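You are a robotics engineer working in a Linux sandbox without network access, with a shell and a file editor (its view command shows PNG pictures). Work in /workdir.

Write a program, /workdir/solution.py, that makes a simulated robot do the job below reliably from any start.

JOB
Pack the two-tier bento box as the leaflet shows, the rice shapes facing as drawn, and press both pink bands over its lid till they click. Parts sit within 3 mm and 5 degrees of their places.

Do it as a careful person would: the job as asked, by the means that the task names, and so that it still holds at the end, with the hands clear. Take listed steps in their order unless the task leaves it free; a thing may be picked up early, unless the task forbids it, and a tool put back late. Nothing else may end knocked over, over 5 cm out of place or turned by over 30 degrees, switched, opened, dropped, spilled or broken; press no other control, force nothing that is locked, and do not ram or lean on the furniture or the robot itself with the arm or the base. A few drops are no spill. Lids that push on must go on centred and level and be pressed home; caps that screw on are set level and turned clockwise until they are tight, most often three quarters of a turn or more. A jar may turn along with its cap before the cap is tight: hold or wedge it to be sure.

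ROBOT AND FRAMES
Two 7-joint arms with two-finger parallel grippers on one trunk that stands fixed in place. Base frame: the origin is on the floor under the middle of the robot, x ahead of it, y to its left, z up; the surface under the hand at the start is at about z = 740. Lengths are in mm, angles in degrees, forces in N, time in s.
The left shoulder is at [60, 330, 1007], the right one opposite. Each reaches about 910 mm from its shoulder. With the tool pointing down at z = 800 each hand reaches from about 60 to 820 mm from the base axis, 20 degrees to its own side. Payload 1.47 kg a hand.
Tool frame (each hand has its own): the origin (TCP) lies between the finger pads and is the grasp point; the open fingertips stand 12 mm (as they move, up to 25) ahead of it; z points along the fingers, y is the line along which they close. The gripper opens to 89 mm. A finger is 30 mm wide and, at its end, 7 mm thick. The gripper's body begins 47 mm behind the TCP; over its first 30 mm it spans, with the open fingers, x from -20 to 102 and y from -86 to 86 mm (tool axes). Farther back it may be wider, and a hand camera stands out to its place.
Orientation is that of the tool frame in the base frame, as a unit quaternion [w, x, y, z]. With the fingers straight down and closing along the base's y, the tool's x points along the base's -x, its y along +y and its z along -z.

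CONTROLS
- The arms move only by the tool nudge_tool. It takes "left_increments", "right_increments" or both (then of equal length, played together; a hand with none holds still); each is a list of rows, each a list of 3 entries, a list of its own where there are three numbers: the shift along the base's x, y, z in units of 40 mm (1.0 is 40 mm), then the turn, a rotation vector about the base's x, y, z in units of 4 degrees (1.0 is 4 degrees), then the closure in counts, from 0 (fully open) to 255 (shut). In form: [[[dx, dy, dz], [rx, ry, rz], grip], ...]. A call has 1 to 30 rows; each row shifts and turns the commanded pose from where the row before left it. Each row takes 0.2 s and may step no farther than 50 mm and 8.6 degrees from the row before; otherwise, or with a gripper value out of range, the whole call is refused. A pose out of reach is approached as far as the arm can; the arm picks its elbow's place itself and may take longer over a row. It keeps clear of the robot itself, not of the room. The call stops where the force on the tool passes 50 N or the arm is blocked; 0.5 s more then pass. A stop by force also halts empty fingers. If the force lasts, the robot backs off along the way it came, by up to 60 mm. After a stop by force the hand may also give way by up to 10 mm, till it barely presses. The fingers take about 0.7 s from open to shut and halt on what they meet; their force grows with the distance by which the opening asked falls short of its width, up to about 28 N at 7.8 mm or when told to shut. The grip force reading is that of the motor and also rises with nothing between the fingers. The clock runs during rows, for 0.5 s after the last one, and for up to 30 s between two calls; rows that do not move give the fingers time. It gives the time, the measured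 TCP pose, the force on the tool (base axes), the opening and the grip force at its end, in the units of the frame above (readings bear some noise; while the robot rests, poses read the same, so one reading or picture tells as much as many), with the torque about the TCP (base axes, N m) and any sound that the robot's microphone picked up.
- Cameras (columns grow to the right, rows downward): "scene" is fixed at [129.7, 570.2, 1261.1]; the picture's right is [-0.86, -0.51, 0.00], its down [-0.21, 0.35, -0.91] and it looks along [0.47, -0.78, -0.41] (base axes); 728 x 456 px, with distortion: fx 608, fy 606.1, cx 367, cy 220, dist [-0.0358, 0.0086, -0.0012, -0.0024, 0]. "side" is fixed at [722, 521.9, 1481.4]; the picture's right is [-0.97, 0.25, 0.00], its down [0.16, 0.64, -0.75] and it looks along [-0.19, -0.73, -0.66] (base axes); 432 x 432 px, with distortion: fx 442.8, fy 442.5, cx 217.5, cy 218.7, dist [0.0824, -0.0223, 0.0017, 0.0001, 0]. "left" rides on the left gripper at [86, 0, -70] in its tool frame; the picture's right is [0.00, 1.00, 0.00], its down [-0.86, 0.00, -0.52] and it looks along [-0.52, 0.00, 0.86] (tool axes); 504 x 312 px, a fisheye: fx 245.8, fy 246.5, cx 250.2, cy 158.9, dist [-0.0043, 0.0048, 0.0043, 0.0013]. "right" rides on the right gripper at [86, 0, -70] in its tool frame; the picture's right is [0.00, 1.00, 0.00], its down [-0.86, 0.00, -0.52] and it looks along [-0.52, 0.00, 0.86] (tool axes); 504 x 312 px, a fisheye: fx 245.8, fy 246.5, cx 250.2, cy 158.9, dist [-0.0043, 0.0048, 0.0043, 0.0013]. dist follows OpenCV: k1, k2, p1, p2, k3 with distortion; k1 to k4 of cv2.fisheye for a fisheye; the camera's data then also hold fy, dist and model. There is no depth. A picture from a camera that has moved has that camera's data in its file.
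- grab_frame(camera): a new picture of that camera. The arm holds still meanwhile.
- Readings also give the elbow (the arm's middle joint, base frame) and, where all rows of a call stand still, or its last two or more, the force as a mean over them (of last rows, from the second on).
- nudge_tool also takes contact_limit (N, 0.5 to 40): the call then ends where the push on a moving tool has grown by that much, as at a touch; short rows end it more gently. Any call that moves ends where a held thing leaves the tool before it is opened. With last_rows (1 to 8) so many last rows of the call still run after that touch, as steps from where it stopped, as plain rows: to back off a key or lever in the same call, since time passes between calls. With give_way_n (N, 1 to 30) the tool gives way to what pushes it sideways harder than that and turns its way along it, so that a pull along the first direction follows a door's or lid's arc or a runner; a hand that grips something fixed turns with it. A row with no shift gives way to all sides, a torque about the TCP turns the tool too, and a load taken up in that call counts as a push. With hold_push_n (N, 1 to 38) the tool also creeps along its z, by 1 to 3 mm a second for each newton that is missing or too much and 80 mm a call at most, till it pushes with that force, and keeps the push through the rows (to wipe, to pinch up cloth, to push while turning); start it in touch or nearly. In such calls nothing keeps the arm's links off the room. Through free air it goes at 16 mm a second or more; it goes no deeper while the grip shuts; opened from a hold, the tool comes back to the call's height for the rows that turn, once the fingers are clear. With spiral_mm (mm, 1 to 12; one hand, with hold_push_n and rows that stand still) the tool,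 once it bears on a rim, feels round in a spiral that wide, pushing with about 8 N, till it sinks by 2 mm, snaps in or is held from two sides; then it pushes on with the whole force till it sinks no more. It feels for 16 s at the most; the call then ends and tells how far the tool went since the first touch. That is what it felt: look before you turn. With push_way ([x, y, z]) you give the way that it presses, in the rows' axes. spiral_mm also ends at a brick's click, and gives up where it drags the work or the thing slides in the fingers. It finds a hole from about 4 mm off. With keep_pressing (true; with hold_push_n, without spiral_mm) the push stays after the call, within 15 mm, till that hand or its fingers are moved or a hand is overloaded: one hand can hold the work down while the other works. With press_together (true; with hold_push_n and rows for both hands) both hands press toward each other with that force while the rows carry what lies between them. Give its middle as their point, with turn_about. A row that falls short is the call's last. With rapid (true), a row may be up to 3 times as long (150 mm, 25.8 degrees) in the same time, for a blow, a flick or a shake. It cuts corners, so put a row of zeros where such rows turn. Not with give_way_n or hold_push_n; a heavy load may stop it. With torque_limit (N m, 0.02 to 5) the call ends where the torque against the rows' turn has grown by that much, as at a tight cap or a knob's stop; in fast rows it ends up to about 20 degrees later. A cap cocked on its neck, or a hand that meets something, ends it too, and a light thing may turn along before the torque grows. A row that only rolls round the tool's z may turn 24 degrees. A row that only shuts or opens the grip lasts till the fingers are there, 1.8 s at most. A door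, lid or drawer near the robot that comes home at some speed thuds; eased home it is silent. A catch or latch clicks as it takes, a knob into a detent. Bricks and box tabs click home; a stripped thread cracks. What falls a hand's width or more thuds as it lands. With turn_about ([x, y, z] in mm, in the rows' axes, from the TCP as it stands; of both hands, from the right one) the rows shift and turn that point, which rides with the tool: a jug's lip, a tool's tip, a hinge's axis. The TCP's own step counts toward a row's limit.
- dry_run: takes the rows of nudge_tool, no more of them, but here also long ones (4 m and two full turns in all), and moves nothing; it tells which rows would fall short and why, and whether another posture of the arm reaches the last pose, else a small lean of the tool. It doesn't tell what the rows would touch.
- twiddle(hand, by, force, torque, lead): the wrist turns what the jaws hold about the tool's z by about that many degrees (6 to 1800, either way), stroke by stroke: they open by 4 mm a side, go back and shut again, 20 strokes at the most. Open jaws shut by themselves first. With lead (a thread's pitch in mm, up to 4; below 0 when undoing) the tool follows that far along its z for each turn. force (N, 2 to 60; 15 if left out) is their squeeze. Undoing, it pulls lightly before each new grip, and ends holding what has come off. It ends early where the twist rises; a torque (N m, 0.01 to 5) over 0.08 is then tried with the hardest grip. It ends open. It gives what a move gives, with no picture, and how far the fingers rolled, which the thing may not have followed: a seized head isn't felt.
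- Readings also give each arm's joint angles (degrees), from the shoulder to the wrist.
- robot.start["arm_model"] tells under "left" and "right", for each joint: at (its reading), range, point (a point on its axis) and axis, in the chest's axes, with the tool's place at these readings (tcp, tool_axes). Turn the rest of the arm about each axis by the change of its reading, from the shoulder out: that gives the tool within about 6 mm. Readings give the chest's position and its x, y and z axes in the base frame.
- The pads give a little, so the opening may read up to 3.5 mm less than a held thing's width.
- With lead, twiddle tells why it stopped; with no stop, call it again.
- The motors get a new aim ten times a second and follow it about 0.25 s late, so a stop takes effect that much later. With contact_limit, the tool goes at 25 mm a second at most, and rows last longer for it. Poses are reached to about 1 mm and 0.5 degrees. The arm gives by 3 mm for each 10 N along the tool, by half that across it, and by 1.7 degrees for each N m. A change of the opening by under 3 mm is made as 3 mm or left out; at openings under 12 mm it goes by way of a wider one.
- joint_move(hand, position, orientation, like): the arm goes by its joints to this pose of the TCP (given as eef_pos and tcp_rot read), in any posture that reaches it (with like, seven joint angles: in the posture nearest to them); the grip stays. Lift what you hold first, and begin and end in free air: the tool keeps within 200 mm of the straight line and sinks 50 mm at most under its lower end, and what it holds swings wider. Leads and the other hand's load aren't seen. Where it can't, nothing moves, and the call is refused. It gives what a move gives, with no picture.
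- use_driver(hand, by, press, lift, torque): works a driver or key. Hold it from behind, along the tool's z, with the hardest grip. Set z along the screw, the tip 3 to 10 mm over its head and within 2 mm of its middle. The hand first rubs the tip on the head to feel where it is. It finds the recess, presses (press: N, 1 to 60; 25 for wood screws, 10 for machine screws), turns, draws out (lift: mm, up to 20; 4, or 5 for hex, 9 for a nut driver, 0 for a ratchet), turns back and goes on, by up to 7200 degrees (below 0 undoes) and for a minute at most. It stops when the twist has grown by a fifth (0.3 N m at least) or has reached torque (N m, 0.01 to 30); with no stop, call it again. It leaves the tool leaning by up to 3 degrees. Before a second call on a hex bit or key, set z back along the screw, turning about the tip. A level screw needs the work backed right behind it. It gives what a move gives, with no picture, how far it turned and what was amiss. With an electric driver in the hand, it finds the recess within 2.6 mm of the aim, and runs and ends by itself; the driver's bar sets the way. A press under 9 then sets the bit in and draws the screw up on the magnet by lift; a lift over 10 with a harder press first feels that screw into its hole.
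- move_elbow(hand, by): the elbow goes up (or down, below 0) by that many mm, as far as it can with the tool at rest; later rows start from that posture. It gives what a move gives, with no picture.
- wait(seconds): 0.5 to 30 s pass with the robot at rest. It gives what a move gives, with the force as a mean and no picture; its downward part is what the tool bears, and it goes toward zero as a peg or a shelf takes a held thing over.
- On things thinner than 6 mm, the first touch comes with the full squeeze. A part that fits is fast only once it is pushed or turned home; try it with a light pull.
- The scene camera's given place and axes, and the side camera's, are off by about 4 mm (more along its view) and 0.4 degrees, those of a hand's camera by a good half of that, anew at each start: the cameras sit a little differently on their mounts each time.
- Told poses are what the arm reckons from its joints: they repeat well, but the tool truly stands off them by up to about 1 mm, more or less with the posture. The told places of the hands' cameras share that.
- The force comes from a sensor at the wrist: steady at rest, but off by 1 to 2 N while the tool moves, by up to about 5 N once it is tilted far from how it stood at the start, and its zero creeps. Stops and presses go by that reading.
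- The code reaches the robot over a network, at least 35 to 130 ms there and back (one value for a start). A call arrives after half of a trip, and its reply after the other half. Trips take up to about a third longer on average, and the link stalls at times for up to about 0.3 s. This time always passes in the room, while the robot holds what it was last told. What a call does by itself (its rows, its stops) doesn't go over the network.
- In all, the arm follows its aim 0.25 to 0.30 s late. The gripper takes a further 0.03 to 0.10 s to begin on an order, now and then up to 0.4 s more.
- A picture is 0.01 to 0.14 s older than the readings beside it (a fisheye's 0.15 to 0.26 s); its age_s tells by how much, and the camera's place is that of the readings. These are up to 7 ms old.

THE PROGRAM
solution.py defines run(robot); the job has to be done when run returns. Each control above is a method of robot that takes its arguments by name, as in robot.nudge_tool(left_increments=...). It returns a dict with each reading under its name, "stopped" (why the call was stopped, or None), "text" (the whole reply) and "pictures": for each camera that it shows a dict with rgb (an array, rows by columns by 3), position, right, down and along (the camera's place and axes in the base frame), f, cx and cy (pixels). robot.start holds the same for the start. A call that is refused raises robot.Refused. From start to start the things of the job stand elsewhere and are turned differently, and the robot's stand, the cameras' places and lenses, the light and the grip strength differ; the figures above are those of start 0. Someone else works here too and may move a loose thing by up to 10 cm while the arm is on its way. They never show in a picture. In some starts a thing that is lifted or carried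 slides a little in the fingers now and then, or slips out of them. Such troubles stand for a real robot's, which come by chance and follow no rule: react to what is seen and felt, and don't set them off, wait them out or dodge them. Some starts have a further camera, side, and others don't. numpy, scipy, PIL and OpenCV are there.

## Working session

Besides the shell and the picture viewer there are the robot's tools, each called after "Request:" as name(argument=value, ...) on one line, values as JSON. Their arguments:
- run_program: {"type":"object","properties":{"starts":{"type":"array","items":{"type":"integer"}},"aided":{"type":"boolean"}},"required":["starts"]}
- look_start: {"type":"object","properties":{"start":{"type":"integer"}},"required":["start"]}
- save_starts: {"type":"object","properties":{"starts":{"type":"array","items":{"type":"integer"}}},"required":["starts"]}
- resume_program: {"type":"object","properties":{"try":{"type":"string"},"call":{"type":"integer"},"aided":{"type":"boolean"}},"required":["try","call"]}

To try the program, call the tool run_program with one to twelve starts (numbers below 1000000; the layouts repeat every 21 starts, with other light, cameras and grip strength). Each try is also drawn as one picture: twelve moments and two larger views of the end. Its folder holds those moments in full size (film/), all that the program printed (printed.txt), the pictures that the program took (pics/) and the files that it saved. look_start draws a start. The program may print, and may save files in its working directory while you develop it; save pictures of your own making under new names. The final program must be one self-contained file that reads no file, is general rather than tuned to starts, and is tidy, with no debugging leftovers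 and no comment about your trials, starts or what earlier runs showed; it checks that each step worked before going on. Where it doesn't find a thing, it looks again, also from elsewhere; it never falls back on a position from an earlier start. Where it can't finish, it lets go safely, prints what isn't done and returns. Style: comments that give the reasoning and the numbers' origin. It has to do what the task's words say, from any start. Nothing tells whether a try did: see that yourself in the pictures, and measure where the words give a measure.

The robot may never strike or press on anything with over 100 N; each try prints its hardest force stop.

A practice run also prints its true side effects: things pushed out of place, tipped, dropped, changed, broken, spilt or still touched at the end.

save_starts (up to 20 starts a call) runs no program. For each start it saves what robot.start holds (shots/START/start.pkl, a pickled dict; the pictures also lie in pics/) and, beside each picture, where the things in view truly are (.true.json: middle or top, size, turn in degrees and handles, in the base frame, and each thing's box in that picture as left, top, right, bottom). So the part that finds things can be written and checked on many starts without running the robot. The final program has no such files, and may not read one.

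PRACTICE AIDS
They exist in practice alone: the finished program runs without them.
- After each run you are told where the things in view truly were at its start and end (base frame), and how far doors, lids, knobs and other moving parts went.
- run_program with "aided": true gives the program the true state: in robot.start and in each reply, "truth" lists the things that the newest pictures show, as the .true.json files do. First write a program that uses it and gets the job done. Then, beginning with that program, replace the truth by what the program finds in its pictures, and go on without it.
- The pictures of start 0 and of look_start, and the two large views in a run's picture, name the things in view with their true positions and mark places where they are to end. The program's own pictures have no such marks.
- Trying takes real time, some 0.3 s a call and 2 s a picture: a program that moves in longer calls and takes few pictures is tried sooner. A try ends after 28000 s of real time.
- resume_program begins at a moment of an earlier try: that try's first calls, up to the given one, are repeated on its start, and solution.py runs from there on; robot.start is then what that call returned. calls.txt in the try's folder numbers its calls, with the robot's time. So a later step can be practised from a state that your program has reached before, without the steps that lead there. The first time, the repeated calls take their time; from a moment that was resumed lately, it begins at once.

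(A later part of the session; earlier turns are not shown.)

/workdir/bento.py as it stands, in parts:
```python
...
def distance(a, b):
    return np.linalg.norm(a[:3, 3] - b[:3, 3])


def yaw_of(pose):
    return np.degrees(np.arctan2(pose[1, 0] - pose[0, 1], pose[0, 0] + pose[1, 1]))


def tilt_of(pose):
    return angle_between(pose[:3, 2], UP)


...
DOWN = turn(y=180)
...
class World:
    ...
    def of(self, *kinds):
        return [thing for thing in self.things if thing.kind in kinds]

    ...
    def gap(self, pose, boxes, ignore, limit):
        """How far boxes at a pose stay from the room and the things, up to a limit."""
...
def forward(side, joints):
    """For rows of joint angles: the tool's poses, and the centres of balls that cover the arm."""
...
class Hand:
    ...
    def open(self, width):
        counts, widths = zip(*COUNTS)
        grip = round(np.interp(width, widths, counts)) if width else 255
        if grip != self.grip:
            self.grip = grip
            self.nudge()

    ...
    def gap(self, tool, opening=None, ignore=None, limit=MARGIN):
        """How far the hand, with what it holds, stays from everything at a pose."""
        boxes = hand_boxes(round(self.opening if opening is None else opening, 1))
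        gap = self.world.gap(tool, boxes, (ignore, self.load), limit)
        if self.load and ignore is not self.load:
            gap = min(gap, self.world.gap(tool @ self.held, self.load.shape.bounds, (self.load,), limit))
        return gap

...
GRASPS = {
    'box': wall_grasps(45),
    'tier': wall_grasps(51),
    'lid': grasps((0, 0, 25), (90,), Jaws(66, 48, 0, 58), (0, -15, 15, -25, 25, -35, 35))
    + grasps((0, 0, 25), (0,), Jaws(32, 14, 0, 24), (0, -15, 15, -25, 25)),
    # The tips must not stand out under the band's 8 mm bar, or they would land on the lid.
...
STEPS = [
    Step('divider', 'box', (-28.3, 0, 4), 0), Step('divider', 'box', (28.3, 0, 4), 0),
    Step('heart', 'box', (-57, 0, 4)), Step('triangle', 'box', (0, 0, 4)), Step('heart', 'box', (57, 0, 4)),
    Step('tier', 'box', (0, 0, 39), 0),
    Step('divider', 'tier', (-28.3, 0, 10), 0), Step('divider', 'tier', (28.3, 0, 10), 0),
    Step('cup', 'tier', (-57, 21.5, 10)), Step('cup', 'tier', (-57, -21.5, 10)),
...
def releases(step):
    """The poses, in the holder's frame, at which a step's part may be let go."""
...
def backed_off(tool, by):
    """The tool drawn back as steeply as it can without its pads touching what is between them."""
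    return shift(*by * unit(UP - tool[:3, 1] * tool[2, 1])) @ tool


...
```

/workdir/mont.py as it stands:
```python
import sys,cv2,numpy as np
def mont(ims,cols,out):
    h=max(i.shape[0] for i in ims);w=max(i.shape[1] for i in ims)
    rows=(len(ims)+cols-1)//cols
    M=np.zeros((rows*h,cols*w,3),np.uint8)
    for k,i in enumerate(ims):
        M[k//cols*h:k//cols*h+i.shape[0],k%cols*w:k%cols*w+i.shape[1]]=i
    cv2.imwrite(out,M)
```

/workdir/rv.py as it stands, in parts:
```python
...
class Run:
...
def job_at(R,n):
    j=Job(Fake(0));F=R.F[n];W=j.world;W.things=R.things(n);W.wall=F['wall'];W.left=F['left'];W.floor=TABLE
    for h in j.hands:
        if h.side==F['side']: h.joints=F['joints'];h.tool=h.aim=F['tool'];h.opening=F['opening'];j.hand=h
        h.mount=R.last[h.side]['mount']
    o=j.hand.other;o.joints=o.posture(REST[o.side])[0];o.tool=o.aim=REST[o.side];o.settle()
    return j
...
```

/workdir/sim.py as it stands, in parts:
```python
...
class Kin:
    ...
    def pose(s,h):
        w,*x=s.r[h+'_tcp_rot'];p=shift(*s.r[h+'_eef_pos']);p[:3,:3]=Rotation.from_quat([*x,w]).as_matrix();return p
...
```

```bash
cd /workdir && cat src/g_job.py src/z_dev.py
```

```text
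# -------------------------------------------------------------------------------------- the job

# Pictures are aimed 10 degrees above the optical axis, where the fingers hide nothing.
SIGHT = turn(y=-21)[:3, 2]
# Points all over the part of the table that the hands reach.
SURVEY = {'left': [(430, 40), (520, 170), (740, 120), (650, -20)],
          'right': [(400, -420), (400, -180), (500, -330), (620, -200), (820, -230), (720, -330), (830, -440),
                    (620, -440)]}
# Both arms reach here from all sides, and the kit stands farther out.
WORKPLACE = (350, -40)
# A fit with less merit than this is not believed.
SURE = .16


class Job:
    def __init__(self, robot):
        self.world = World()
        self.hands = [Hand(side, robot, self.world) for side in ('left', 'right')]
        self.hands[0].other, self.hands[1].other = self.hands[::-1]
        self.hand = self.hands[1]
        # The box and all that is in it or on it.
        self.stack = []
        self.done = {}
        # The carry that was begun last.
        self.plan = Carry(self.hand, None, Jaws(OPEN, 0, 0, 0), None, None)

    # ------------------------------------------------------------------------------- looking

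    def use(self, hand):
        """One hand works while the other rests."""
        hand.other.park()
        self.hand = hand

    def hand_costs(self):
        return [(hand, float(hand is not self.hand)) for hand in self.hands]

    def face(self, point, reach, slant=0, earlier=(), hands=None):
        """Brings a camera to see a point from some distance and slant, and from another side
        than the earlier pictures did."""
        for reach in reach + np.array([0, 35, 80, 150]):
            options, found = [], []
            for (hand, cost), yaw, lean in itertools.product(hands or self.hand_costs(), range(0, 360, 30),
                                                             (-30, -10, 5, 21, 50)):
                tool = turn(z=yaw) @ turn(y=lean) @ DOWN
                sight = tool[:3, :3] @ SIGHT
                cost += abs(angle_between(sight, -UP) - slant) / 12 + 4 * hidden(
                    point[None], point - reach * sight, self.world.between(point))[0]
                cost += sum(max(50 - angle_between(sight, point - picture.eye), 0) / 8 for picture in earlier)
                options.append((cost, hand, shift(*point - reach * sight) @ tool @ shift(*-MOUNT[:3, 3])))
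            for cost, hand, tool in sorted(options, key=lambda option: option[0]):
                if found and cost > min(option[0] for option in found):
                    break
                posture = hand.gap(tool) >= MARGIN and hand.posture(tool)
                if posture:
                    found.append((cost + posture[1], hand, tool))
            for _, hand, tool in sorted(found, key=lambda option: option[0])[:3]:
                self.use(hand)
                if path := hand.route(tool):
                    return hand.follow(path, tool)
        raise Setback('no camera gets there')

    def picture_of(self, point, reach, slant=0, earlier=()):
        self.face(point, reach, slant, earlier)
        return self.hand.look()

    def survey(self):
        """Finds the room's bounds and every part of the kit."""
        world, right, pictures = self.world, self.hands[1], []
        right.go(shift(y=max(-300 - right.tool[1, 3], 0)) @ right.aim)
        right.settle()
        for hand in self.hands:
            frames = []
            for x, y in SURVEY[hand.side]:
                self.face(np.array([x, y, TABLE]), 300, 15, hands=[(hand, 0)])
                frames.append(hand.frame())
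            hand.mount, hand.white = find_mount(frames), find_white(frames)
            pictures += [Picture(frame, hand.mount, hand.white) for frame in frames]
        world.find_wall(pictures)
        world.find_leaflets(pictures)
        for kinds in KIT:
            found = world.search(kinds, pictures, world.area())
            if len(found) < len(kinds):
                pictures += self.sweep()
                found = world.search(kinds, pictures, world.area())
            if len(found) < len(kinds) and kinds != ['tray']:
                raise Setback(f'a part is missing ({" or ".join(set(kinds))})')
            world.things += found
            world.mark_left()
        world.add_rack(pictures)
        world.find_left(pictures)
        world.floor = TABLE

    def sweep(self):
        """New pictures of the whole table, from elsewhere."""
        return [self.picture_of(np.array([x + 30, y, TABLE]), 270, 30) for aims in SURVEY.values() for x, y in aims]

    def locate(self, thing):
        """Measures a loose thing from near by. If it is not where it was, the search widens."""
        world, reach, near = self.world, 150 + thing.shape.radius, []
        for wider in (None, 130, 1000):
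            if wider:
                x, y = thing.middle[:2]
                pictures = self.sweep() if wider > 200 else near + [
                    self.picture_of(np.array([x, y, TABLE]), 300, 15, near)]
                found = world.search_again(thing, pictures, wider)
                if not found:
                    continue
                thing.pose = found.pose
            near = [self.picture_of(thing.middle, reach, 25)]
            near.append(self.picture_of(thing.middle, reach, 25, near))
            result = world.explain(thing, near, *thing.middle[:2], yaw_of(thing.pose))
            if result.merit > SURE:
                thing.steady = bool(thing.pictures) and distance(thing.pose, result.pose) < 3
                thing.pose, thing.pictures = result.pose, near
                return world.mark_left()
        raise Setback(f'the {thing.kind} is not to be seen')

    def measure_stack(self, holder, picture):
        """Fits the holder in a picture, and all that is packed goes with it. Returns whether it
        was where it had been."""
        result = fit(holder, holder.pose, [picture], self.world.things, STANDING, (8, 5, 3, 2, 2), picture)
        found = result.merit > .7 * SURE
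        motion = (result.pose if found else self.find_stack(holder)) @ inverse(holder.pose)
        for thing in self.stack:
            thing.pose = motion @ thing.pose
        return found

    def find_stack(self, holder):
        """Looks down from higher up, keeping whatever the hand holds as it hangs."""
        hand, pictures = self.hand, []
        x, y = holder.pose[:2, 3]
        upright = turn(*rotation_between(np.eye(4), hand.tool))
        for aside in ((0, 0), (0, 90), (0, -90), (80, 0)):
            tool = shift(x + aside[0], y + aside[1], holder.skin[2][2] + 190) @ upright
            if path := hand.route(tool):
                hand.follow(path, tool)
                pictures.append(hand.look())
        loose = [thing for thing in self.world.things if thing not in self.stack and thing is not hand.load]
        grid = cells((x - 210, x + 210), (y - 210, y + 210))
        red = section(grid, holder.pose[2, 3] + holder.shape.section, pictures, lambda p: p.share('red'), loose)
        # Whoever moved the box is taken not to have turned it round.
        starts = [shift(x, y, holder.pose[2, 3]) @ turn(z=wrap(yaw - yaw_of(holder.pose), 180) + yaw_of(holder.pose))
                  for _, x, y, yaw in spots(holder.shape, grid, *red, 3)]
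        best = max((fit(holder, start, pictures, loose, STANDING, (12, 9, 6, 4, 2, 2)) for start in starts),
                   key=lambda result: result.merit, default=Fit(None))
        if best.merit < .5 * SURE:
            raise Setback('the box is not to be seen')
        return best.pose

    # ------------------------------------------------------------------------------ carrying

    def loose(self):
        return [thing for thing in self.world.of(*GRASPS) if thing not in self.stack]

    def take(self, plan):
        hand, thing, jaws, world = plan.hand, plan.thing, plan.jaws, self.world
        thing.tried.append(plan)
        self.use(hand)
        hand.open(jaws.wide)
        hand.travel(backed_off(thing.pose @ inverse(plan.held), HOVER))
        picture = hand.look()
        freedom = FREE if 5 < tilt_of(thing.pose) < 50 else NEARLY_STANDING
        result = fit(thing, thing.pose, thing.pictures + [picture], world.things, freedom, anchor=picture)
        here = fit(thing, result.pose, [picture], world.things, STANDING, (3, 2), picture)
        if (here.edges < .14 or distance(here.pose, thing.pose) > 9) and not thing.steady:
            raise Setback(f'the {thing.kind} has moved')
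        thing.pose, thing.pictures, self.plan = result.pose, [], plan
        tool = thing.pose @ inverse(plan.held)
        hand.go(backed_off(tool, 25))
        # In a tight place the fingers may brush something on the last millimetres.
        hand.move(tool, 5, contact_limit=5)
        if distance(hand.tool, tool) > 2.5:
            raise Setback(f'something is in the way at the {thing.kind}')
        hand.grasp(thing, jaws, plan.held)
        hand.go(shift(z=10) @ hand.aim, 5)
        hand.go(shift(z=HOVER - 10) @ hand.aim)
        thing.tried = []

    def lose_load(self):
        thing, self.hand.load = self.hand.load, None
        thing.pose = self.world.set_down(thing, thing.pose)[0]

    def check_load(self, picture):
        """Sees whether the load is still held as it was taken."""
        hand, load = self.hand, self.hand.load
        result = fit(load, load.pose, [picture], self.world.things, IN_HAND, (14, 9, 5, 3, 3), picture)
        if result.merit < .4 * SURE and hand.squeeze < 1:
            self.lose_load()
            raise Setback(f'the {load.kind} has slipped out')
        # So near the camera, and half hidden by the fingers, a fit is only good to about 2 mm.
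        if result.merit > .6 * SURE and load.pose[2, 3] - result.pose[2, 3] > 2.5:
            load.pose = shift(z=result.pose[2, 3] - load.pose[2, 3]) @ load.pose
            hand.held = inverse(hand.tool) @ load.pose

    def let_go(self):
        hand = self.hand
        hand.load = None
        hand.open(self.plan.jaws.loose)
        hand.go(backed_off(hand.aim, 15), 5)
        hand.go(backed_off(hand.aim, HOVER - 15))

    def stands(self, thing, near, yaws):
        """Poses for letting a thing go on clear parts of the table, with their costs. Food rights
        itself from a tilt of 15 degrees, which spares the hand that much of a steep lean. What
        lies out of reach for standing it up may first be laid down nearer."""
        tilts = [(np.eye(4), 0)]
        if thing.kind in FOOD:
            tilts += [(turn(*15 * np.array(axis)), 2) for axis in ((0, 1), (0, -1), (1, 0), (-1, 0))]
        if tilt_of(thing.pose) > 50:
            tilts += [(side, 12) for side in thing.shape.sides]
        places = self.world.clear_places(thing, near, turn(z=yaws[0]))
        return [(shift(x, y, TABLE + 1 - carry(tilt, thing.shape.corners)[:, 2].min()) @ turn(z=yaw) @ tilt, cost + more)
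                for tilt, more in tilts for x, y, cost in places for yaw in yaws]

    def put_down(self, goal):
        hand, thing = self.hand, self.hand.load
        hand.travel(shift(z=30) @ goal @ inverse(hand.held))
        self.check_load(hand.look())
        hand.move(goal @ inverse(hand.held), 4, contact_limit=4)
        self.let_go()
        if tilt_of(thing.pose) < 50:
            thing.pose = shift(*thing.pose[:2, 3], TABLE) @ turn(z=yaw_of(thing.pose))

    def set_aside(self, thing, near, yaws=range(0, 360, 45)):
        """Stands a thing on a clear place. Returns whether there was a way to do so."""
        plan = plan_carry(self.hand_costs(), thing, self.stands(thing, near, yaws), False)
        if plan:
            self.take(plan)
            self.put_down(plan.goal)
        return bool(plan)

    def make_room(self, thing, goals, packing):
        """Sets aside the neighbour that is most in the way of taking a thing."""
        near = [other for other in self.loose() if other is not thing and other.kind != 'divider'
                and distance(other.pose, thing.pose) < other.shape.radius + 150]
        with self.world.without(near):
            plan = near and plan_carry(self.hand_costs(), thing, goals, packing)
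        if not plan:
            return False
        tool = thing.pose @ inverse(plan.held)
        fixed = [other for other in self.world.things if other not in near]

        def gap(other):
            with self.world.without(fixed + [third for third in near if third is not other]):
                return min(plan.hand.gap(backed_off(tool, by), plan.jaws.wide) for by in (0, 30))

        other = min(near, key=gap)
        self.locate(other)
        return self.set_aside(other, other.middle[:2] + 120 * unit(other.middle - thing.middle)[:2])

    def recover(self):
        """Brings the hand back into free air after a setback, with its load if it still has it."""
        hand = self.hand
        hand.call('wait', seconds=.5)
        hand.aim = hand.tool
        if hand.load and hand.opening < self.plan.jaws.width - 4.5:
            self.lose_load()
        if not hand.load and hand.opening < self.plan.jaws.loose and self.plan.jaws.wide > self.plan.jaws.grip:
            hand.open(self.plan.jaws.loose)
        for _ in range(6):
            if hand.gap(hand.tool) >= MARGIN or hand.move(backed_off(hand.aim, 20), 7):
                break
        if hand.load:
            self.check_load(hand.look())

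    def persist(self, action, *arguments):
        """Has several goes at something."""
        for attempt in range(5):
            try:
                if attempt:
                    self.recover()
                return action(*arguments)
            except Setback as setback:
                reason = setback
        raise reason

    # ------------------------------------------------------------------------------- packing

    def bring_box(self):
        """Where the box stands at first, only one arm may reach it, and tall parts are near."""
        box, = self.world.of('box')
        if self.hand.load:
            self.put_down(self.plan.goal)
        while distance(box.pose, shift(*WORKPLACE, TABLE)) > 30:
            self.locate(box)
            if self.set_aside(box, WORKPLACE, (-90, 90)):
                break
            if not self.make_room(box, self.stands(box, WORKPLACE, (-90, 90)), False):
                raise Setback('no hand can take the box')
        # The leaflet's front is the side that faces the robot.
        box.pose = box.pose @ turn(z=180 * (yaw_of(box.pose) > 0))
        self.stack = [box]
        self.measure_stack(box, self.picture_of(box.middle, 220))

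    def fetch(self, step, holder):
        """Gets a part into a hand in such a way that it can be packed. Where its place allows no
        such grip, food is first stood elsewhere; for other parts room is made."""
        thing = min((thing for thing in self.loose() if thing.kind == step.kind),
                    key=lambda thing: distance(thing.pose, holder.pose))
        goals, aside = [(holder.pose @ pose, 0) for pose in releases(step)], holder.middle[:2] + (60, -200)
        for _ in range(4):
            self.locate(thing)
            upright = tilt_of(thing.pose) < 5
            direct = upright and (thing.kind not in FOOD or len(thing.tried) < 2)
            if direct and (plan := plan_carry(self.hand_costs(), thing, goals, True)):
                plan.release = inverse(holder.pose) @ plan.goal
                return self.take(plan)
            if upright and thing.kind not in FOOD and self.make_room(thing, goals, True):
                continue
            if not (self.set_aside(thing, aside)
                    or self.make_room(thing, self.stands(thing, aside, range(0, 360, 45)), False)):
                break
        raise Setback(f'no hand can take the {step.kind}')

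    def vantage(self, holder, over):
        """The pose near to one over the holder from which the holder is measured best."""
        hand, best = self.hand, (np.inf, over)
        load = Thing(hand.load.kind, hand.load.pose)
        for x, y, z in itertools.product((0, -35, -70, 35), (0, -50, 50), (0, 30)):
            tool = shift(*(turn(z=yaw_of(over @ DOWN)) @ DOWN)[:3, :3] @ (x, y, -z)) @ over
            load.pose = tool @ hand.held
            view = View(hand.lens, tool, hand.opening, hand.mount)
            cost = uncertainty(holder, view, self.stack + [load]) + np.linalg.norm((x, y, z)) / 250
            if cost < best[0] and hand.gap(tool) >= MARGIN and hand.posture(tool):
                best = cost, tool
        return best[1]

    def insert(self, step, holder):
        hand, thing, release = self.hand, self.hand.load, self.plan.release
        rise = max(part.skin[2][2] for part in self.stack) + 18 - (holder.pose @ release)[2, 3]
        for _ in range(3):
            hand.travel(self.vantage(holder, shift(z=rise) @ holder.pose @ release @ inverse(hand.held)))
            picture = hand.look()
            self.check_load(picture)
            if self.measure_stack(holder, picture):
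                break
        tool = holder.pose @ release @ inverse(hand.held)
        hand.go(shift(z=rise) @ tool)
        hand.go(shift(z=rise - 12) @ tool, 6)
        # Hard parts are pressed lightly onto their seats. Food may touch down a little early.
        hand.move(shift(z=-3 * (step.kind not in FOOD)) @ tool, 4, contact_limit=4 if step.kind in FOOD else 5)
        if hand.tool[2, 3] > tool[2, 3] + (5 if step.kind in FOOD else 2.5):
            raise Setback(f'the {step.kind} does not go in')
        if step.kind == 'band':
            self.press_band()
        self.let_go()
        thing.pose = holder.pose @ shift(*step.place)
        self.stack.append(thing)
        self.done[step] = thing
        if step.kind == 'divider':
            holder.riders.append(thing)

    def press_band(self):
        hand = self.hand
        for force in (15, 25, 32, 38):
            if hand.nudge(rows=8, hold_push_n=force).get('heard'):
                break
        hand.aim = hand.tool

    def error_of(self, step, holder, thing):
        """How far a part is from its place in mm, and by how much it is turned or tilted."""
        picture = self.picture_of(thing.middle, 130 + thing.shape.radius)
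        self.measure_stack(holder, picture)
        result = fit(thing, thing.pose, [picture], self.world.things, STANDING, (8, 5, 3, 2, 2), picture)
        if thing.kind in FOOD:
            thing.pose = result.pose
        off = inverse(holder.pose @ shift(*step.place)) @ result.pose
        return np.linalg.norm(off[:2, 3]), abs(wrap(yaw_of(off), thing.shape.repeat or 1e-6))

    def pack(self, step):
        holder, = self.world.of(step.holder)
        if step not in self.done:
            if self.hand.load and self.plan.release is None:
                self.put_down(self.plan.goal)
            if not self.hand.load:
                self.fetch(step, holder)
            self.insert(step, holder)
        if step.kind in FOOD or step.kind == 'divider':
            self.error_of(step, holder, self.done[step])
        else:
            top = self.world.of('lid' if step.kind == 'band' else step.kind)[0]
            self.measure_stack(top, self.picture_of(top.middle, 230))


def run(robot):
    job = Job(robot)
    job.survey()
    job.persist(job.bring_box)
    for step in STEPS:
        job.persist(job.pack, step)
    job.hand.park()


# ---- dev hooks
import time as _t, traceback as _tb, pickle as _pk
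_K={'bento box':'box','bento lid':'lid','cherry tomato':'tomato','green divider':'divider','heart onigiri':'heart','meatball':'meatball','omelette roll':'roll','orange food cup':'cup','triangle onigiri':'triangle','upper bento tier':'tier','fish cake':'fish cake'}
def _kind(n): return _K.get(n) or ('band' if 'band' in n else 'pot' if 'pot' in n or 'sauce' in n else n)
_S={'t':0,'truth':[],'n':0,'calls':0}
_L=open('log.txt','w')
def _log(*a): print(f"{_S['t']:.0f}s c{_S['calls']} p{_S['n']}",*a,file=_L,flush=True)
def _f(p): return f"{p[0,3]:.1f},{p[1,3]:.1f},{p[2,3]:.1f} y{yaw_of(p):.1f} t{tilt_of(p):.1f}"
def _tru(th):
    c=[t for t in _S['truth'] or [] if _kind(t['name'])==th.kind]
    if not c: return None
    m=th.middle if th.kind!='triangle' else carry(th.pose,np.array([0,4.1,13]))
    t=min(c,key=lambda t:np.linalg.norm(t['centre']-m)); return t
def _ts(th):
    t=_tru(th)
    if not t: return ''
    e=th.middle-t['centre']
    return f"| true {t['centre']} y{t['yaw']} t{t['tilt']} err {e.round(1)}"+(f" dy{wrap(yaw_of(th.pose)-t['yaw'],th.shape.repeat):.1f}" if th.shape.repeat else '')
class _R:
    def __init__(s,r): s.r=r;s.start=r.start;s.Refused=r.Refused
    def __getattr__(s,n):
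        def g(**k):
            r=getattr(s.r,n)(**k);_S['calls']+=1;_S['t']=r.get('time_s',_S['t'])
            if n=='grab_frame': _S['n']+=1;_S['truth']=r.get('truth')
            if r.get('stopped') or r.get('heard'): _log('   ..',n,(r.get('stopped') or '').replace('; the commanded pose now lies on the row\'s line, as far along as the tool got','').replace('the force on the tool changed by as much as was asked','touch'),r.get('heard') or '',[ (r[h+'_eef_pos'],r[h+'_wrist_force']) for h in('left','right') if h+'_increments' in k or k.get('hand')==h])
            return r
        return g
def _wrap(cls,name,pre=None,post=None):
    o=getattr(cls,name)
    def w(*a,**k):
        if pre: pre(*a,**k)
        r=o(*a,**k)
        if post: post(r,*a,**k)
        return r
    setattr(cls,name,w)
_fit=fit
def fit(*a,**k):
    r=_fit(*a,**k);_S['fit']=r;return r
def _m(): r=_S['fit'];return f"m{r.merit:.2f} e{r.edges:.2f} n{r.points}"
_fr=[]
def _frame(r,h): _fr.append({k:v for k,v in r.items() if k!='rgb'}|{'side':h.side,'joints':h.joints,'left':h.world.left,'n':_S['n'],'truth':_S['truth'],'mount':h.mount,'white':h.white,'things':[(t.kind,t.pose) for t in h.world.things],'wall':h.world.wall})
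_wrap(Hand,'frame',post=_frame)
_wrap(World,'explain',post=lambda r,*a:_S.__setitem__('ex',r))
_wrap(Job,'survey',post=lambda r,j:_log('survey wall',j.world.wall,'leaf',j.world.things[0].pose[:2,3],' '.join(f"{t.kind}:{t.score:.2f}" for t in j.world.things[1:])))
_wrap(Job,'pack',pre=lambda j,s:_log('==',s.kind,s.place))
_wrap(Job,'locate',post=lambda r,j,t:_log(' locate',t.kind,_f(t.pose),f"m{_S['ex'].merit:.2f}",_ts(t)))
_wrap(Job,'set_aside',pre=lambda j,t,*a:_log(' ASIDE',t.kind))
_wrap(Job,'make_room',pre=lambda j,t,*a:_log(' ROOM',t.kind))
_wrap(Job,'take',pre=lambda j,c:_log(' take',c.hand.side,_f(c.thing.pose@inverse(c.held)@DOWN),tuple(c.jaws)))
_wrap(Hand,'grasp',pre=lambda h,t,*a:_log('  hover',_f(t.pose),_m(),_ts(t)),post=lambda r,h,*a:_log('  grip',h.opening,h.squeeze,h.force))
def _ld(r,j,*a):
    h=inverse(j.hand.tool)@_S['fit'].pose;m=j.hand.load.shape.middle
    _log('  load','SLID' if j.hand.held is not _S['held'] else '',_m(),'d',(carry(h,m)-carry(_S['held'],m)).round(1),rotation_between(_S['held'],h).round(1)[1],j.hand.opening,j.hand.squeeze,_ts(j.hand.load))
_wrap(Job,'check_load',pre=lambda j,*a:_S.__setitem__('held',j.hand.held),post=_ld)
_wrap(Job,'measure_stack',post=lambda r,j,h,p:_log('  stack','' if r else 'MOVED',_f(h.pose),_m(),_ts(h)))
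_wrap(Job,'let_go',pre=lambda j,*a:_log('  release',_f(j.hand.load.pose),j.hand.force))
def _err(r,j,s,h,t):
    a,b=_tru(h),_tru(t);x=''
    if a and b: x=f"true {(turn(z=-yaw_of(h.pose))[:3,:3]@(np.array(b['centre'])-a['centre']-(t.kind=='triangle')*4.1*turn(z=b['yaw'])[:3,1]))[:2]-s.place[:2]} y{b['yaw']-a['yaw']} t{b['tilt']} z{b['foot_top_z'][0]}"
    _log('  RESULT',t.kind,_f(inverse(h.pose@shift(*s.place))@t.pose),_m(),x)
_wrap(Job,'error_of',post=_err)
_o=Setback.__init__
def _sb(s,*a): _o(s,*a);_log(' SETBACK',a[0][:60],_m() if 'fit' in _S else '')
Setback.__init__=_sb
np.set_printoptions(precision=1,suppress=True,linewidth=200)
_run=run
def run(robot):
    t0=_t.time()
    try: _run(_R(robot))
    except Exception: _log(_tb.format_exc()[-900:]);print('CRASH',_tb.format_exc()[-100:])
    _pk.dump(_fr,open('frames.pkl','wb'))
    print(f"end {_S['t']:.0f}s calls {_S['calls']} pics {_S['n']} real {_t.time()-t0:.0f}")
```

```bash
cd /workdir && cat lg.sh rv.py ed.py build.sh; cat sim.py; sed -n '/== cup/,$p' runs/029_start0/log.txt | cut -c1-220 | head -24
```

```text
# lg.sh run [grep pattern]
for d in runs/$1_*; do echo "#### $d"; grep -E "${2:-.}" $d/log.txt | cut -c1-${3:-220}; done
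# rv.py: pictures of a run of the real program
import sys,glob,pickle,cv2,numpy as np
from bento import *
from mont import mont
from off import draw,kind_of
np.set_printoptions(precision=1,suppress=True,linewidth=200)
class Run:
    def __init__(s,name):
        s.d=glob.glob(f'runs/{name}*')[0] if '_' not in name else f"runs/{name.split('_')[0]}_start{name.split('_')[1]}"
        s.F={f['n']:f for f in pickle.load(open(s.d+'/frames.pkl','rb'))}
        s.files=[f for f in sorted(glob.glob(s.d+'/pics/*.png')) if '/000_' not in f]
        s.last={}
        for f in s.F.values(): s.last[f['side']]=f
    def frame(s,n): return dict(s.F[n],rgb=cv2.imread(s.files[n-1])[:,:,::-1].copy())
    def pic(s,n):
        f=s.frame(n);l=s.last[f['side']];return Picture(f,l['mount'],l['white'])
    def things(s,n): return [Thing(k,p) for k,p in s.F[n]['things']]
    def truth(s,n):
        out=[]
        for t in s.F[n]['truth'] or []:
            k=kind_of(t['name'])
            if k is None: continue
            sh=SHAPES[k];th=Thing(k,shift(*t['centre'])@turn(z=t['yaw'])@shift(0,-4.1*(k=='triangle'),-sh.height/2));th.t=t;out.append(th)
        return out
def zoom(p,things,c,r=60,k=3,others=None,g=.8):
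    M=np.array([[k,0,-(c[0]-r)*k],[0,k,-(c[1]-r)*k]],float)
    im=cv2.warpAffine(np.clip(p.rgb,0,255).astype(np.uint8)[:,:,::-1].copy(),M,(int(2*r*k),int(2*r*k)),flags=cv2.INTER_CUBIC)
    im=(255*(im/255.)**g).astype(np.uint8)
    for t in things:
        for _,pts,n in visible_outline(t,t.pose,p,[o for o in (others or things) if o is not t and o.kind not in('leaflets','tray')]):
            for u in p.pixels(pts)@M[:,:2].T+M[:,2]: cv2.circle(im,tuple(np.round(u).astype(int)),1,(255,255,0),-1)
    return im
class Fake:
    class Refused(Exception): pass
    def __init__(s,st): s.start=pickle.load(open(f'shots/{st}/start.pkl','rb'))
def job_at(R,n):
    j=Job(Fake(0));F=R.F[n];W=j.world;W.things=R.things(n);W.wall=F['wall'];W.left=F['left'];W.floor=TABLE
    for h in j.hands:
        if h.side==F['side']: h.joints=F['joints'];h.tool=h.aim=F['tool'];h.opening=F['opening'];j.hand=h
        h.mount=R.last[h.side]['mount']
    o=j.hand.other;o.joints=o.posture(REST[o.side])[0];o.tool=o.aim=REST[o.side];o.settle()
    return j
if __name__=='__main__':
    R=Run(sys.argv[1]);ims=[]
    k=float(sys.argv[2])
    for n in map(int,sys.argv[4:]):
        p=R.pic(n);im=draw(p,[t for t in R.things(n) if t.kind not in('leaflets','tray')],k if k>1 else 1)
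        cv2.putText(im,str(n),(2,14),0,.5,(0,255,255),1);ims.append(im if k>=1 else cv2.resize(im,None,fx=k,fy=k,interpolation=cv2.INTER_AREA))
    mont(ims,int(sys.argv[3]),'v/a.png')
def sub(f,a,b,n=1):
    f='src/'+{'a':'a_base','b':'b_shapes','c':'c_camera','d':'d_world','e':'e_arm','f':'f_grasps','g':'g_job','z':'z_dev'}[f]+'.py'
    s=open(f).read(); assert a in s,(f,a); open(f,'w').write(s.replace(a,b,n))
cat src/[a-y]_*.py > bento.py; cat bento.py src/z_dev.py > solution.py
# kinematic test of the planner on all layouts, perception replaced by the survey's poses
import sys,pickle,time,numpy as np,traceback
import bento
from bento import *
np.set_printoptions(precision=0,suppress=True,linewidth=200)
WORLDS=pickle.load(open('worlds.pkl','rb'))
class Kin:
    class Refused(Exception): pass
    def __init__(s,st):
        s.start=pickle.load(open(f'shots/{st}/start.pkl','rb'));s.r={k:v for k,v in s.start.items() if k!='pictures'};s.t=0;s.notes=[]
    def pose(s,h):
        w,*x=s.r[h+'_tcp_rot'];p=shift(*s.r[h+'_eef_pos']);p[:3,:3]=Rotation.from_quat([*x,w]).as_matrix();return p
    def put(s,h,p,like):
        J,_=postures(h,p)
        if len(J):
            D=J-like;d=np.maximum(np.abs(D[:,[1,3,4,5,6]]).max(1),np.abs(D[:,0]+D[:,2]));s.r[h+'_joint angles']=J[d.argmin()]
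            if d.min()>25: s.notes.append(f'jump{d.min():.0f}:{[f.name for f in traceback.extract_stack() if f.name not in ("w","go","move")][-5:-4]}{like}{J[d.argmin()]}')
        else: s.notes.append('unreach')
        x,y,z,w=Rotation.from_matrix(p[:3,:3]).as_quat();s.r[h+'_tcp_rot']=[w,x,y,z];s.r[h+'_eef_pos']=p[:3,3]
    def nudge_tool(s,**k):
        for h in('left','right'):
            if h+'_increments' in k:
                p=s.pose(h)
                for d,r,g in k[h+'_increments']: p=shift(*np.array(d)*40)@about(p[:3,3],turn(*np.array(r)*4))@p;s.t+=.2
                s.put(h,p,np.array(s.r[h+'_joint angles']));c,w=zip(*COUNTS[::-1]);s.r[h+'_grip_width']=float(np.interp(g,c,w))
        s.t+=.6;return dict(s.r,stopped=None,heard='snap' if 'hold_push_n' in k else None)
    def joint_move(s,hand,position,orientation,like):
        s.t+=1+np.abs(np.array(like)-s.r[hand+'_joint angles']).max()/50
        s.r[hand+'_eef_pos'],s.r[hand+'_tcp_rot'],s.r[hand+'_joint angles']=position,orientation,like;return dict(s.r,stopped=None)
    def wait(s,seconds): s.t+=seconds;return dict(s.r,stopped=None)
bento.fit=lambda t,start,*a,**k:Fit(start,1,1,99)
World.explain=lambda s,t,*a:Fit(t.pose,1,1,99)
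World.refine=lambda s,t,*a,**k:Fit(t.pose,1,1,99)
Hand.look=lambda h:View(h.lens,h.tool,h.opening,h.mount)
_g=Hand.grasp
def g(h,t,jaws,held): h.open(jaws.grip);h.opening=h.robot.r[h.side+'_grip_width']=jaws.width;h.load,h.held=t,held;h.squeeze=h.robot.r[h.side+'_grasp_force']=5
Hand.grasp=g
OUT=[]
def wrapm(c,n,f):
    o=getattr(c,n)
    def w(*a,**k): f(*a,**k);return o(*a,**k)
    setattr(c,n,w)
wrapm(Job,'take',lambda j,p:OUT.append((p.thing.kind[:4] if p.release is not None else '*'+p.thing.kind[:4].upper())+p.hand.side[0].upper()*(p.release is None)+(f'{tilt_of(p.thing.pose@inverse(p.held)@DOWN):.0f}/{tilt_of(p.goal@inverse(p.held)@DOWN):.0f}' if p.release is None else '')))
wrapm(Job,'make_room',lambda j,t,*a:OUT.append('ROOM'))
_o=Setback.__init__
def _sb(s,*a): _o(s,*a);OUT.append(f'[{a[0]}:{[f.name for f in traceback.extract_stack() if f.name!='w'][-4:-2]}]')
Setback.__init__=_sb
def make(st):
    R=Kin(st);j=Job(R);W=j.world;T,W.wall,W.left=WORLDS[st];W.things=[Thing(k,p) for k,p in T];W.floor=TABLE
    D=W.of('divider')
    for d in D: d.pose[2,3]=748
    if not W.of('rack'): W.things.append(Thing('rack',shift(*np.mean([d.pose[:2,3] for d in D],0),TABLE)@turn(z=yaw_of(D[0].pose))))
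    W.mark_left()
    for h in j.hands: R.joint_move(h.side,REST[h.side][:3,3],[1,0,0,0],postures(h.side,REST[h.side])[0][0]);R.put(h.side,REST[h.side],h.posture(REST[h.side])[0] if h.posture(REST[h.side]) else 0);h.read(R.r);h.aim=h.tool;h.settle()
    R.notes=[]
    return R,j
def one(st):
    OUT.clear();R,j=make(st);t0=time.time()
    try:
        j.persist(j.bring_box)
        for s in STEPS: j.persist(j.pack,s)
        j.hand.park()
    except Setback as e: OUT.append('FAIL')
    o=[x for x in OUT if x[0] in'*[RF'];o=[x for i,x in enumerate(o) if i==0 or x!=o[i-1]]
    print(st,f'{R.t:.0f}s real{time.time()-t0:.0f} box',j.world.of('box')[0].pose[:2,3],' '.join(o),R.notes,flush=True)
if __name__=='__main__':
    from multiprocessing import Pool
    with Pool(2) as p: p.map(one,[int(a) for a in sys.argv[1:]] or range(21),1)
541s c387 p70 == cup (-57, 21.5, 10)
550s c394 p72  locate cup 371.9,-341.2,736.9 y-0.0 t9.8 m0.48 | true [371.0, -341.0, 750.0] y97.0 t0 err [-0.5 -1.3 -3.3]
550s c394 p72  ASIDE cup
550s c394 p72  take right 372.6,-341.8,771.5 y-149.8 t5.5 (52, 40.4, 39, 47)
558s c400 p73   hover 371.1,-341.1,736.6 y0.4 t9.5 m0.46 e0.54 n62 | true [371.0, -341.0, 750.0] y97.0 t0 err [-0.5 -1.6 -3.5]
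559s c401 p73   grip 38.9 0.1 [-0.4  0.   0. ]
564s c406 p74  SETBACK the cup has slipped out m0.00 e0.01 n41
566s c408 p74 == cup (-57, 21.5, 10)
588s c424 p79  locate cup 370.6,-343.0,736.6 y-0.0 t9.7 m0.49 | true [371.0, -341.0, 750.0] y98.0 t0 err [-0.  -0.4 -3.6]
588s c424 p79  ASIDE cup
588s c424 p79  take right 371.8,-337.3,771.0 y75.0 t9.7 (52, 40.4, 39, 47)
596s c430 p80   hover 371.2,-343.4,736.3 y-0.2 t10.8 m0.55 e0.51 n63 | true [371.0, -341.0, 750.0] y98.0 t0 err [ 0.9 -0.7 -3.9]
597s c431 p80   grip 38.9 0.0 [-0.4  0.1 -0.6]
602s c436 p81  SETBACK the cup has slipped out m0.00 e0.01 n42
605s c438 p81 == cup (-57, 21.5, 10)
626s c454 p86  locate cup 371.2,-343.5,740.0 y-0.0 t0.0 m0.36 | true [372.0, -342.0, 750.0] y98.0 t0 err [-0.8 -1.5 -0. ]
626s c454 p86  take right 368.9,-339.5,782.8 y120.0 t40.0 (14, 21.5, 24, 14)
635s c461 p87   hover 371.8,-342.3,739.5 y-0.0 t0.0 m0.53 e0.89 n18 | true [372.0, -342.0, 750.0] y98.0 t0 err [-0.2 -0.3 -0.5]
636s c462 p87   grip 23.5 0.1 [ 0.3 -0.5 -1.8]
645s c469 p88   load  m0.49 e0.75 n23 d [-1.1 -0.   1.2] 0.0 23.5 0.1 | true [365.0, -57.0, 859.0] y-114.0 t1 err [-0.   0.9 -0.9]
645s c469 p88   stack  342.0,-41.4,779.0 y-90.7 t0.0 m0.35 e0.53 n89 | true [342.0, -42.0, 805.0] y89.0 t0 err [-0.   0.6 -0.5] dy0.3
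650s c472 p88    .. nudge_tool stopped in row 11 (right hand): touch  [([365.0, 11.1, 846.0], [-0.6, 0.8, 1.2])]
650s c472 p88  SETBACK the cup does not go in m0.35 e0.53 n89
656s c478 p89   load  m0.42 e0.66 n23 d [-1.2 -0.   1.3] 0.0 23.5 0.1 | true [364.0, 14.0, 874.0] y-114.0 t1 err [ 0.2  1.1 -0.5]
```

```bash
cd /workdir && sh build.sh && cat > t1.py <<'E'
from rv import *
R=Run('029_0');j=job_at(R,88);W=j.world;tier,=W.of('tier')
F=R.F[88];print(yaw_of(F['tool']@DOWN),tilt_of(F['tool']@DOWN),F['tool'][:3,2]*10,F['tool'][:3,1]*10)
cup=min(W.of('cup'),key=lambda c:distance(c.pose,F['tool']))
for st in STEPS[8:16]:
  for g in GRASPS[st.kind]:
    if not g.packs: continue
    out=[]
    for rel in releases(st):
        tool=tier.pose@rel@g.pose
        out.append([round(float(min(j.hand.gap(backed_off(tool,by),o,cup) for by in (0,5,12,20))),1) for o in (g.jaws.width,max(g.jaws.grip,g.jaws.loose))])
    print(st.kind,st.place,out)
E
OMP_NUM_THREADS=1 python t1.py
```

```text
-90.94844120836677 40.021584210258084 [ 0.1  6.4 -7.7] [10.  -0.2 -0. ]
cup (-57, 21.5, 10) [[-1.5, -2.7], [0.0, 0.0], [-1.5, -2.7], [-0.3, -0.3]]
cup (-57, -21.5, 10) [[-1.5, -2.7], [-0.5, -0.5], [-1.5, -2.7], [-17.6, -17.6]]
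meatball (-57, 21.5, 11.5) [[-2.9, -3.4], [0.6, 0.1], [-2.9, -3.4], [0.6, 0.1]]
tomato (-57, -21.5, 11.5) [[-2.6, -3.4], [0.9, 0.1], [-2.6, -3.4], [0.9, 0.1]]
roll (0, 21.5, 10) [[-6.0, -5.4], [1.5, 0.5], [-6.0, -5.4], [1.5, 0.5]]
roll (0, -21.5, 10) [[-5.5, -6.3], [1.5, 0.5], [-5.5, -6.3], [1.5, 0.5]]
fish cake (57, -21, 10) [[2.8, 1.8], [2.8, 1.8]]
pot (57, 21, 10) [[2.6, 1.4], [2.6, 1.4]]
```

```bash
cd /workdir && grep -n -B8 -A14 -i "block" runs/029_start12/log.txt | cut -c1-260 | head -50; ls runs/029_start12 runs/029_start12/film
```

```text
38-203s c150 p31   stack  340.6,-39.7,740.0 y-90.3 t0.0 m0.59 e0.72 n136 | true [340.0, -39.0, 763.0] y90.0 t0 err [ 0.6 -0.7 -0.5] dy-0.3
39-209s c153 p31   release 340.7,17.4,745.0 y-90.1 t0.3 [ 0.   0.  -0.1]
40-221s c162 p32   stack  340.9,-38.3,740.0 y-89.9 t0.0 m0.33 e0.49 n100 | true [340.0, -39.0, 762.0] y90.0 t0 err [0.9 0.7 0.5] dy0.1
41-221s c162 p32   RESULT heart -0.2,-0.3,0.0 y0.4 t0.0 m0.47 e0.67 n72 true [0.  0.1] y-179.0 t0 z744.0
42-221s c162 p32 == triangle (0, 0, 4)
43-234s c173 p34  locate triangle 609.9,-375.7,749.0 y-130.7 t0.0 m0.31 | true [605.0, -377.0, 762.0] y109.0 t0 err [4.9 1.3 0.2] dy0.3
44-234s c173 p34  take right 610.6,-371.7,782.8 y169.3 t0.0 (np.float64(54.599999999999994), np.float64(41.599999999999994), np.float64(39.39999999999999), np.float64(47.99999999999999))
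45-242s c180 p35  SETBACK something is in the way at the triangle m0.10 e0.31 n72
46:244s c182 p35    .. nudge_tool stopped in row 3 (right hand): the arm was blocked; the commanded pose is now the measured one  [([608.4, -367.1, 785.3], [0.4, -0.2, 0.1])]
47-244s c182 p35 == triangle (0, 0, 4)
48-257s c192 p37  locate triangle 609.5,-375.1,749.0 y-10.6 t0.0 m0.50 | true [605.0, -377.0, 762.0] y109.0 t0 err [4.5 1.9 0.2] dy0.4
49-257s c192 p37  take right 612.6,-377.7,782.8 y-130.6 t0.0 (np.float64(54.599999999999994), np.float64(41.599999999999994), np.float64(39.39999999999999), np.float64(47.99999999999999))
50-262s c197 p38   hover 608.9,-374.5,748.8 y-10.8 t0.0 m0.39 e0.55 n72 | true [605.0, -377.0, 762.0] y109.0 t0 err [3.9 2.5 0. ] dy0.2
51-264s c198 p38   grip 40.5 3.1 [ 0.1 -0.2  1.3]
52-271s c205 p39   load  m0.26 e0.43 n43 d [-0.1  0.  -0.1] 0.0 40.5 3.0 | true [339.0, -43.0, 817.0] y150.0 t0 err [ 1.7  4.7 -0.7] dy0.2
53-271s c205 p39   stack  340.5,-38.5,740.0 y-89.8 t0.0 m0.26 e0.44 n84 | true [340.0, -39.0, 762.0] y90.0 t0 err [0.5 0.5 0.5] dy0.2
54-276s c208 p39   release 340.5,-38.4,745.5 y30.2 t0.2 [-0.1 -0.3 -0.2]
55-282s c214 p40   stack  340.6,-39.0,740.0 y-89.9 t0.0 m0.24 e0.43 n129 | true [340.0, -39.0, 762.0] y90.0 t0 err [0.6 0.  0.5] dy0.1
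56-282s c214 p40   RESULT triangle 0.3,0.1,0.0 y-0.2 t0.0 m0.38 e0.56 n66 true [0.5 1. ] y60.0 t0 z744.0
57-282s c214 p40 == heart (57, 0, 4)
58-296s c225 p42  locate heart 707.4,-217.0,740.0 y57.5 t0.0 m0.61 | true [707.0, -218.0, 753.0] y57.0 t0 err [0.4 1.  0.1] dy0.5
59-296s c225 p42  take right 707.5,-217.0,773.9 y-122.5 t0.0 (np.float64(53.7), np.float64(40.7), np.float64(38.5), np.float64(47.1))
60-304s c231 p43   hover 707.5,-217.0,739.9 y57.6 t0.0 m0.43 e0.59 n82 | true [707.0, -218.0, 753.0] y57.0 t0 err [0.5 1.  0. ] dy0.6
runs/029_start12:
calls.txt
film
film.png
frames.pkl
log.txt
pics
printed.txt
solution.py

runs/029_start12/film:
00_0s.png
01_26s.png
02_76s.png
03_101s.png
04_128s.png
05_160s.png
06_221s.png
07_273s.png
08_338s.png
09_417s.png
10_579s.png
11_644s.png
```

```bash
cd /workdir && sed -n 172,186p runs/029_start12/calls.txt | cut -c1-330; cat runs/029_start12/printed.txt | head -20; python -c "
from rv import *
R=Run('029_12')
for n in (35,38): F=R.F[n];print(F['joints'],F['tool'][:3,3],forward('right',F['joints'])[1][0].round().tolist(),F['wall'])
from mont import mont
mont([cv2.imread('runs/029_start12/film/07_273s.png'),cv2.imread('runs/029_start12/film/06_221s.png')],2,'v/a.png')
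"
```

```text
172 234.2 s wait
173 234.3 s grab_frame
174 235.9 s nudge_tool
175 237.1 s joint_move
176 238.1 s joint_move
177 239.1 s wait
178 239.2 s grab_frame
179 240.3 s nudge_tool
180 242.1 s nudge_tool
181 243.2 s wait
182 244.2 s nudge_tool
183 245.7 s joint_move
184 247.5 s joint_move
185 249.4 s joint_move
186 250.4 s wait
CRASH ert
    raise Setback(f'the {step.kind} does not go in')
<run_path>.Setback: the cup does not go in

end 644s calls 495 pics 91 real 512
[  0.   24.2  -4.8 107.2   2.7  48.6   4.7] [ 610.7 -371.1  838.3] [[228.0, -334.0, 1253.0], [289.0, -340.0, 1219.0], [351.0, -346.0, 1186.0], [412.0, -352.0, 1152.0], [473.0, -358.0, 1119.0], [535.0, -364.0, 1085.0], [611.0, -372.0, 1008.0], [640.0, -377.0, 928.0], [611.0, -372.0, 868.0]] -498.0
[  8.4  25.4 -14.8 106.4   8.2  49.3 -59.8] [ 612.5 -377.5  837.9] [[232.0, -318.0, 1250.0], [293.0, -327.0, 1217.0], [354.0, -336.0, 1184.0], [415.0, -345.0, 1151.0], [477.0, -354.0, 1117.0], [538.0, -363.0, 1084.0], [613.0, -377.0, 1008.0], [632.0, -355.0, 927.0], [612.0, -377.0, 868.0]] -498.0
```

View /workdir/v/a.png

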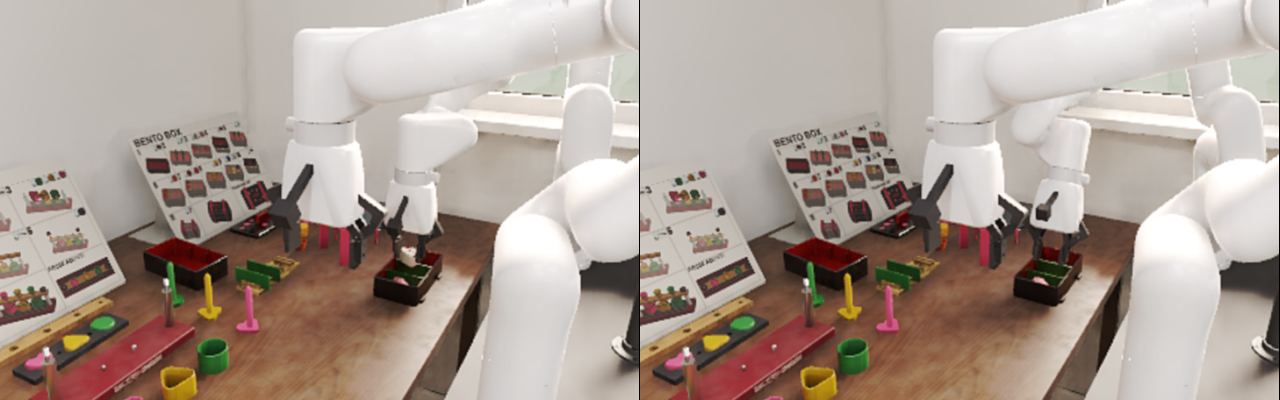

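```bash
cd /workdir && grep -h "\.\. " runs/02[4-9]_*/log.txt | sed -E 's/.*\.\. //; s/\[\(.*//; s/row [0-9]+/row N/' | sort | uniq -c | sort -rn | cut -c1-200; python - <<'E'
import pickle,numpy as np
W=pickle.load(open('worlds.pkl','rb'))
P=np.array([p[:2,3] for T,_,_ in W.values() for k,p in T if k!='leaflets'] if isinstance(W,dict) else [p[:2,3] for T,_,_ in W for k,p in T if k!='leaflets'])
print(np.sort(P[:,0])[:8].round(),np.sort(P[:,0])[-8:].round())
for s in range(21):
    T=W[s][0];f=T[0][1][:2,3]
    print(s,f.round(),[(k,p[:2,3].round().tolist()) for k,p in T[1:] if p[0,3]>f[0]-25],end=' | ')
E
```

```text
     19 nudge_tool stopped in row N (left hand): touch  
     16 nudge_tool stopped in row N (right hand): touch  
      3 nudge_tool stopped in row N (right hand): the held thing left the tool; the commanded pose is now the measured one  
      2 nudge_tool stopped in row N (right hand): the force on the tool changed by as much as was asked; the commanded pose now lies on the row's line, as far along as the tool got None 
      1 nudge_tool stopped in row N (right hand): the arm was blocked; the commanded pose is now the measured one  
[358. 360. 366. 369. 371. 374. 379. 380.] [859. 868. 882. 883. 896. 901. 903. 925.]
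0 [ 860. -437.] [('fish cake', [901.0, -482.0])] | 1 [ 860. -339.] [('roll', [838.0, -434.0])] | 2 [ 862. -437.] [('meatball', [838.0, -342.0])] | 3 [ 864. -327.] [('roll', [903.0, -429.0])] | 4 [ 868. -317.] [] | 5 [ 876. -293.] [] | 6 [ 862. -337.] [('meatball', [896.0, -391.0])] | 7 [ 868. -323.] [('cup', [882.0, -395.0])] | 8 [ 866. -323.] [] | 9 [ 866. -317.] [('pot', [853.0, -377.0])] | 10 [ 860. -337.] [] | 11 [ 862. -387.] [] | 12 [ 864. -335.] [] | 13 [ 862. -355.] [('tomato', [868.0, -389.0])] | 14 [ 864. -443.] [] | 15 [ 866. -403.] [('meatball', [859.0, -497.0])] | 16 [ 864. -259.] [] | 17 [ 860. -337.] [('heart', [883.0, -381.0])] | 18 [ 862. -337.] [('roll', [925.0, -378.0])] | 19 [ 870. -335.] [('meatball', [853.0, -426.0])] | 20 [ 860. -337.] [] | 
```

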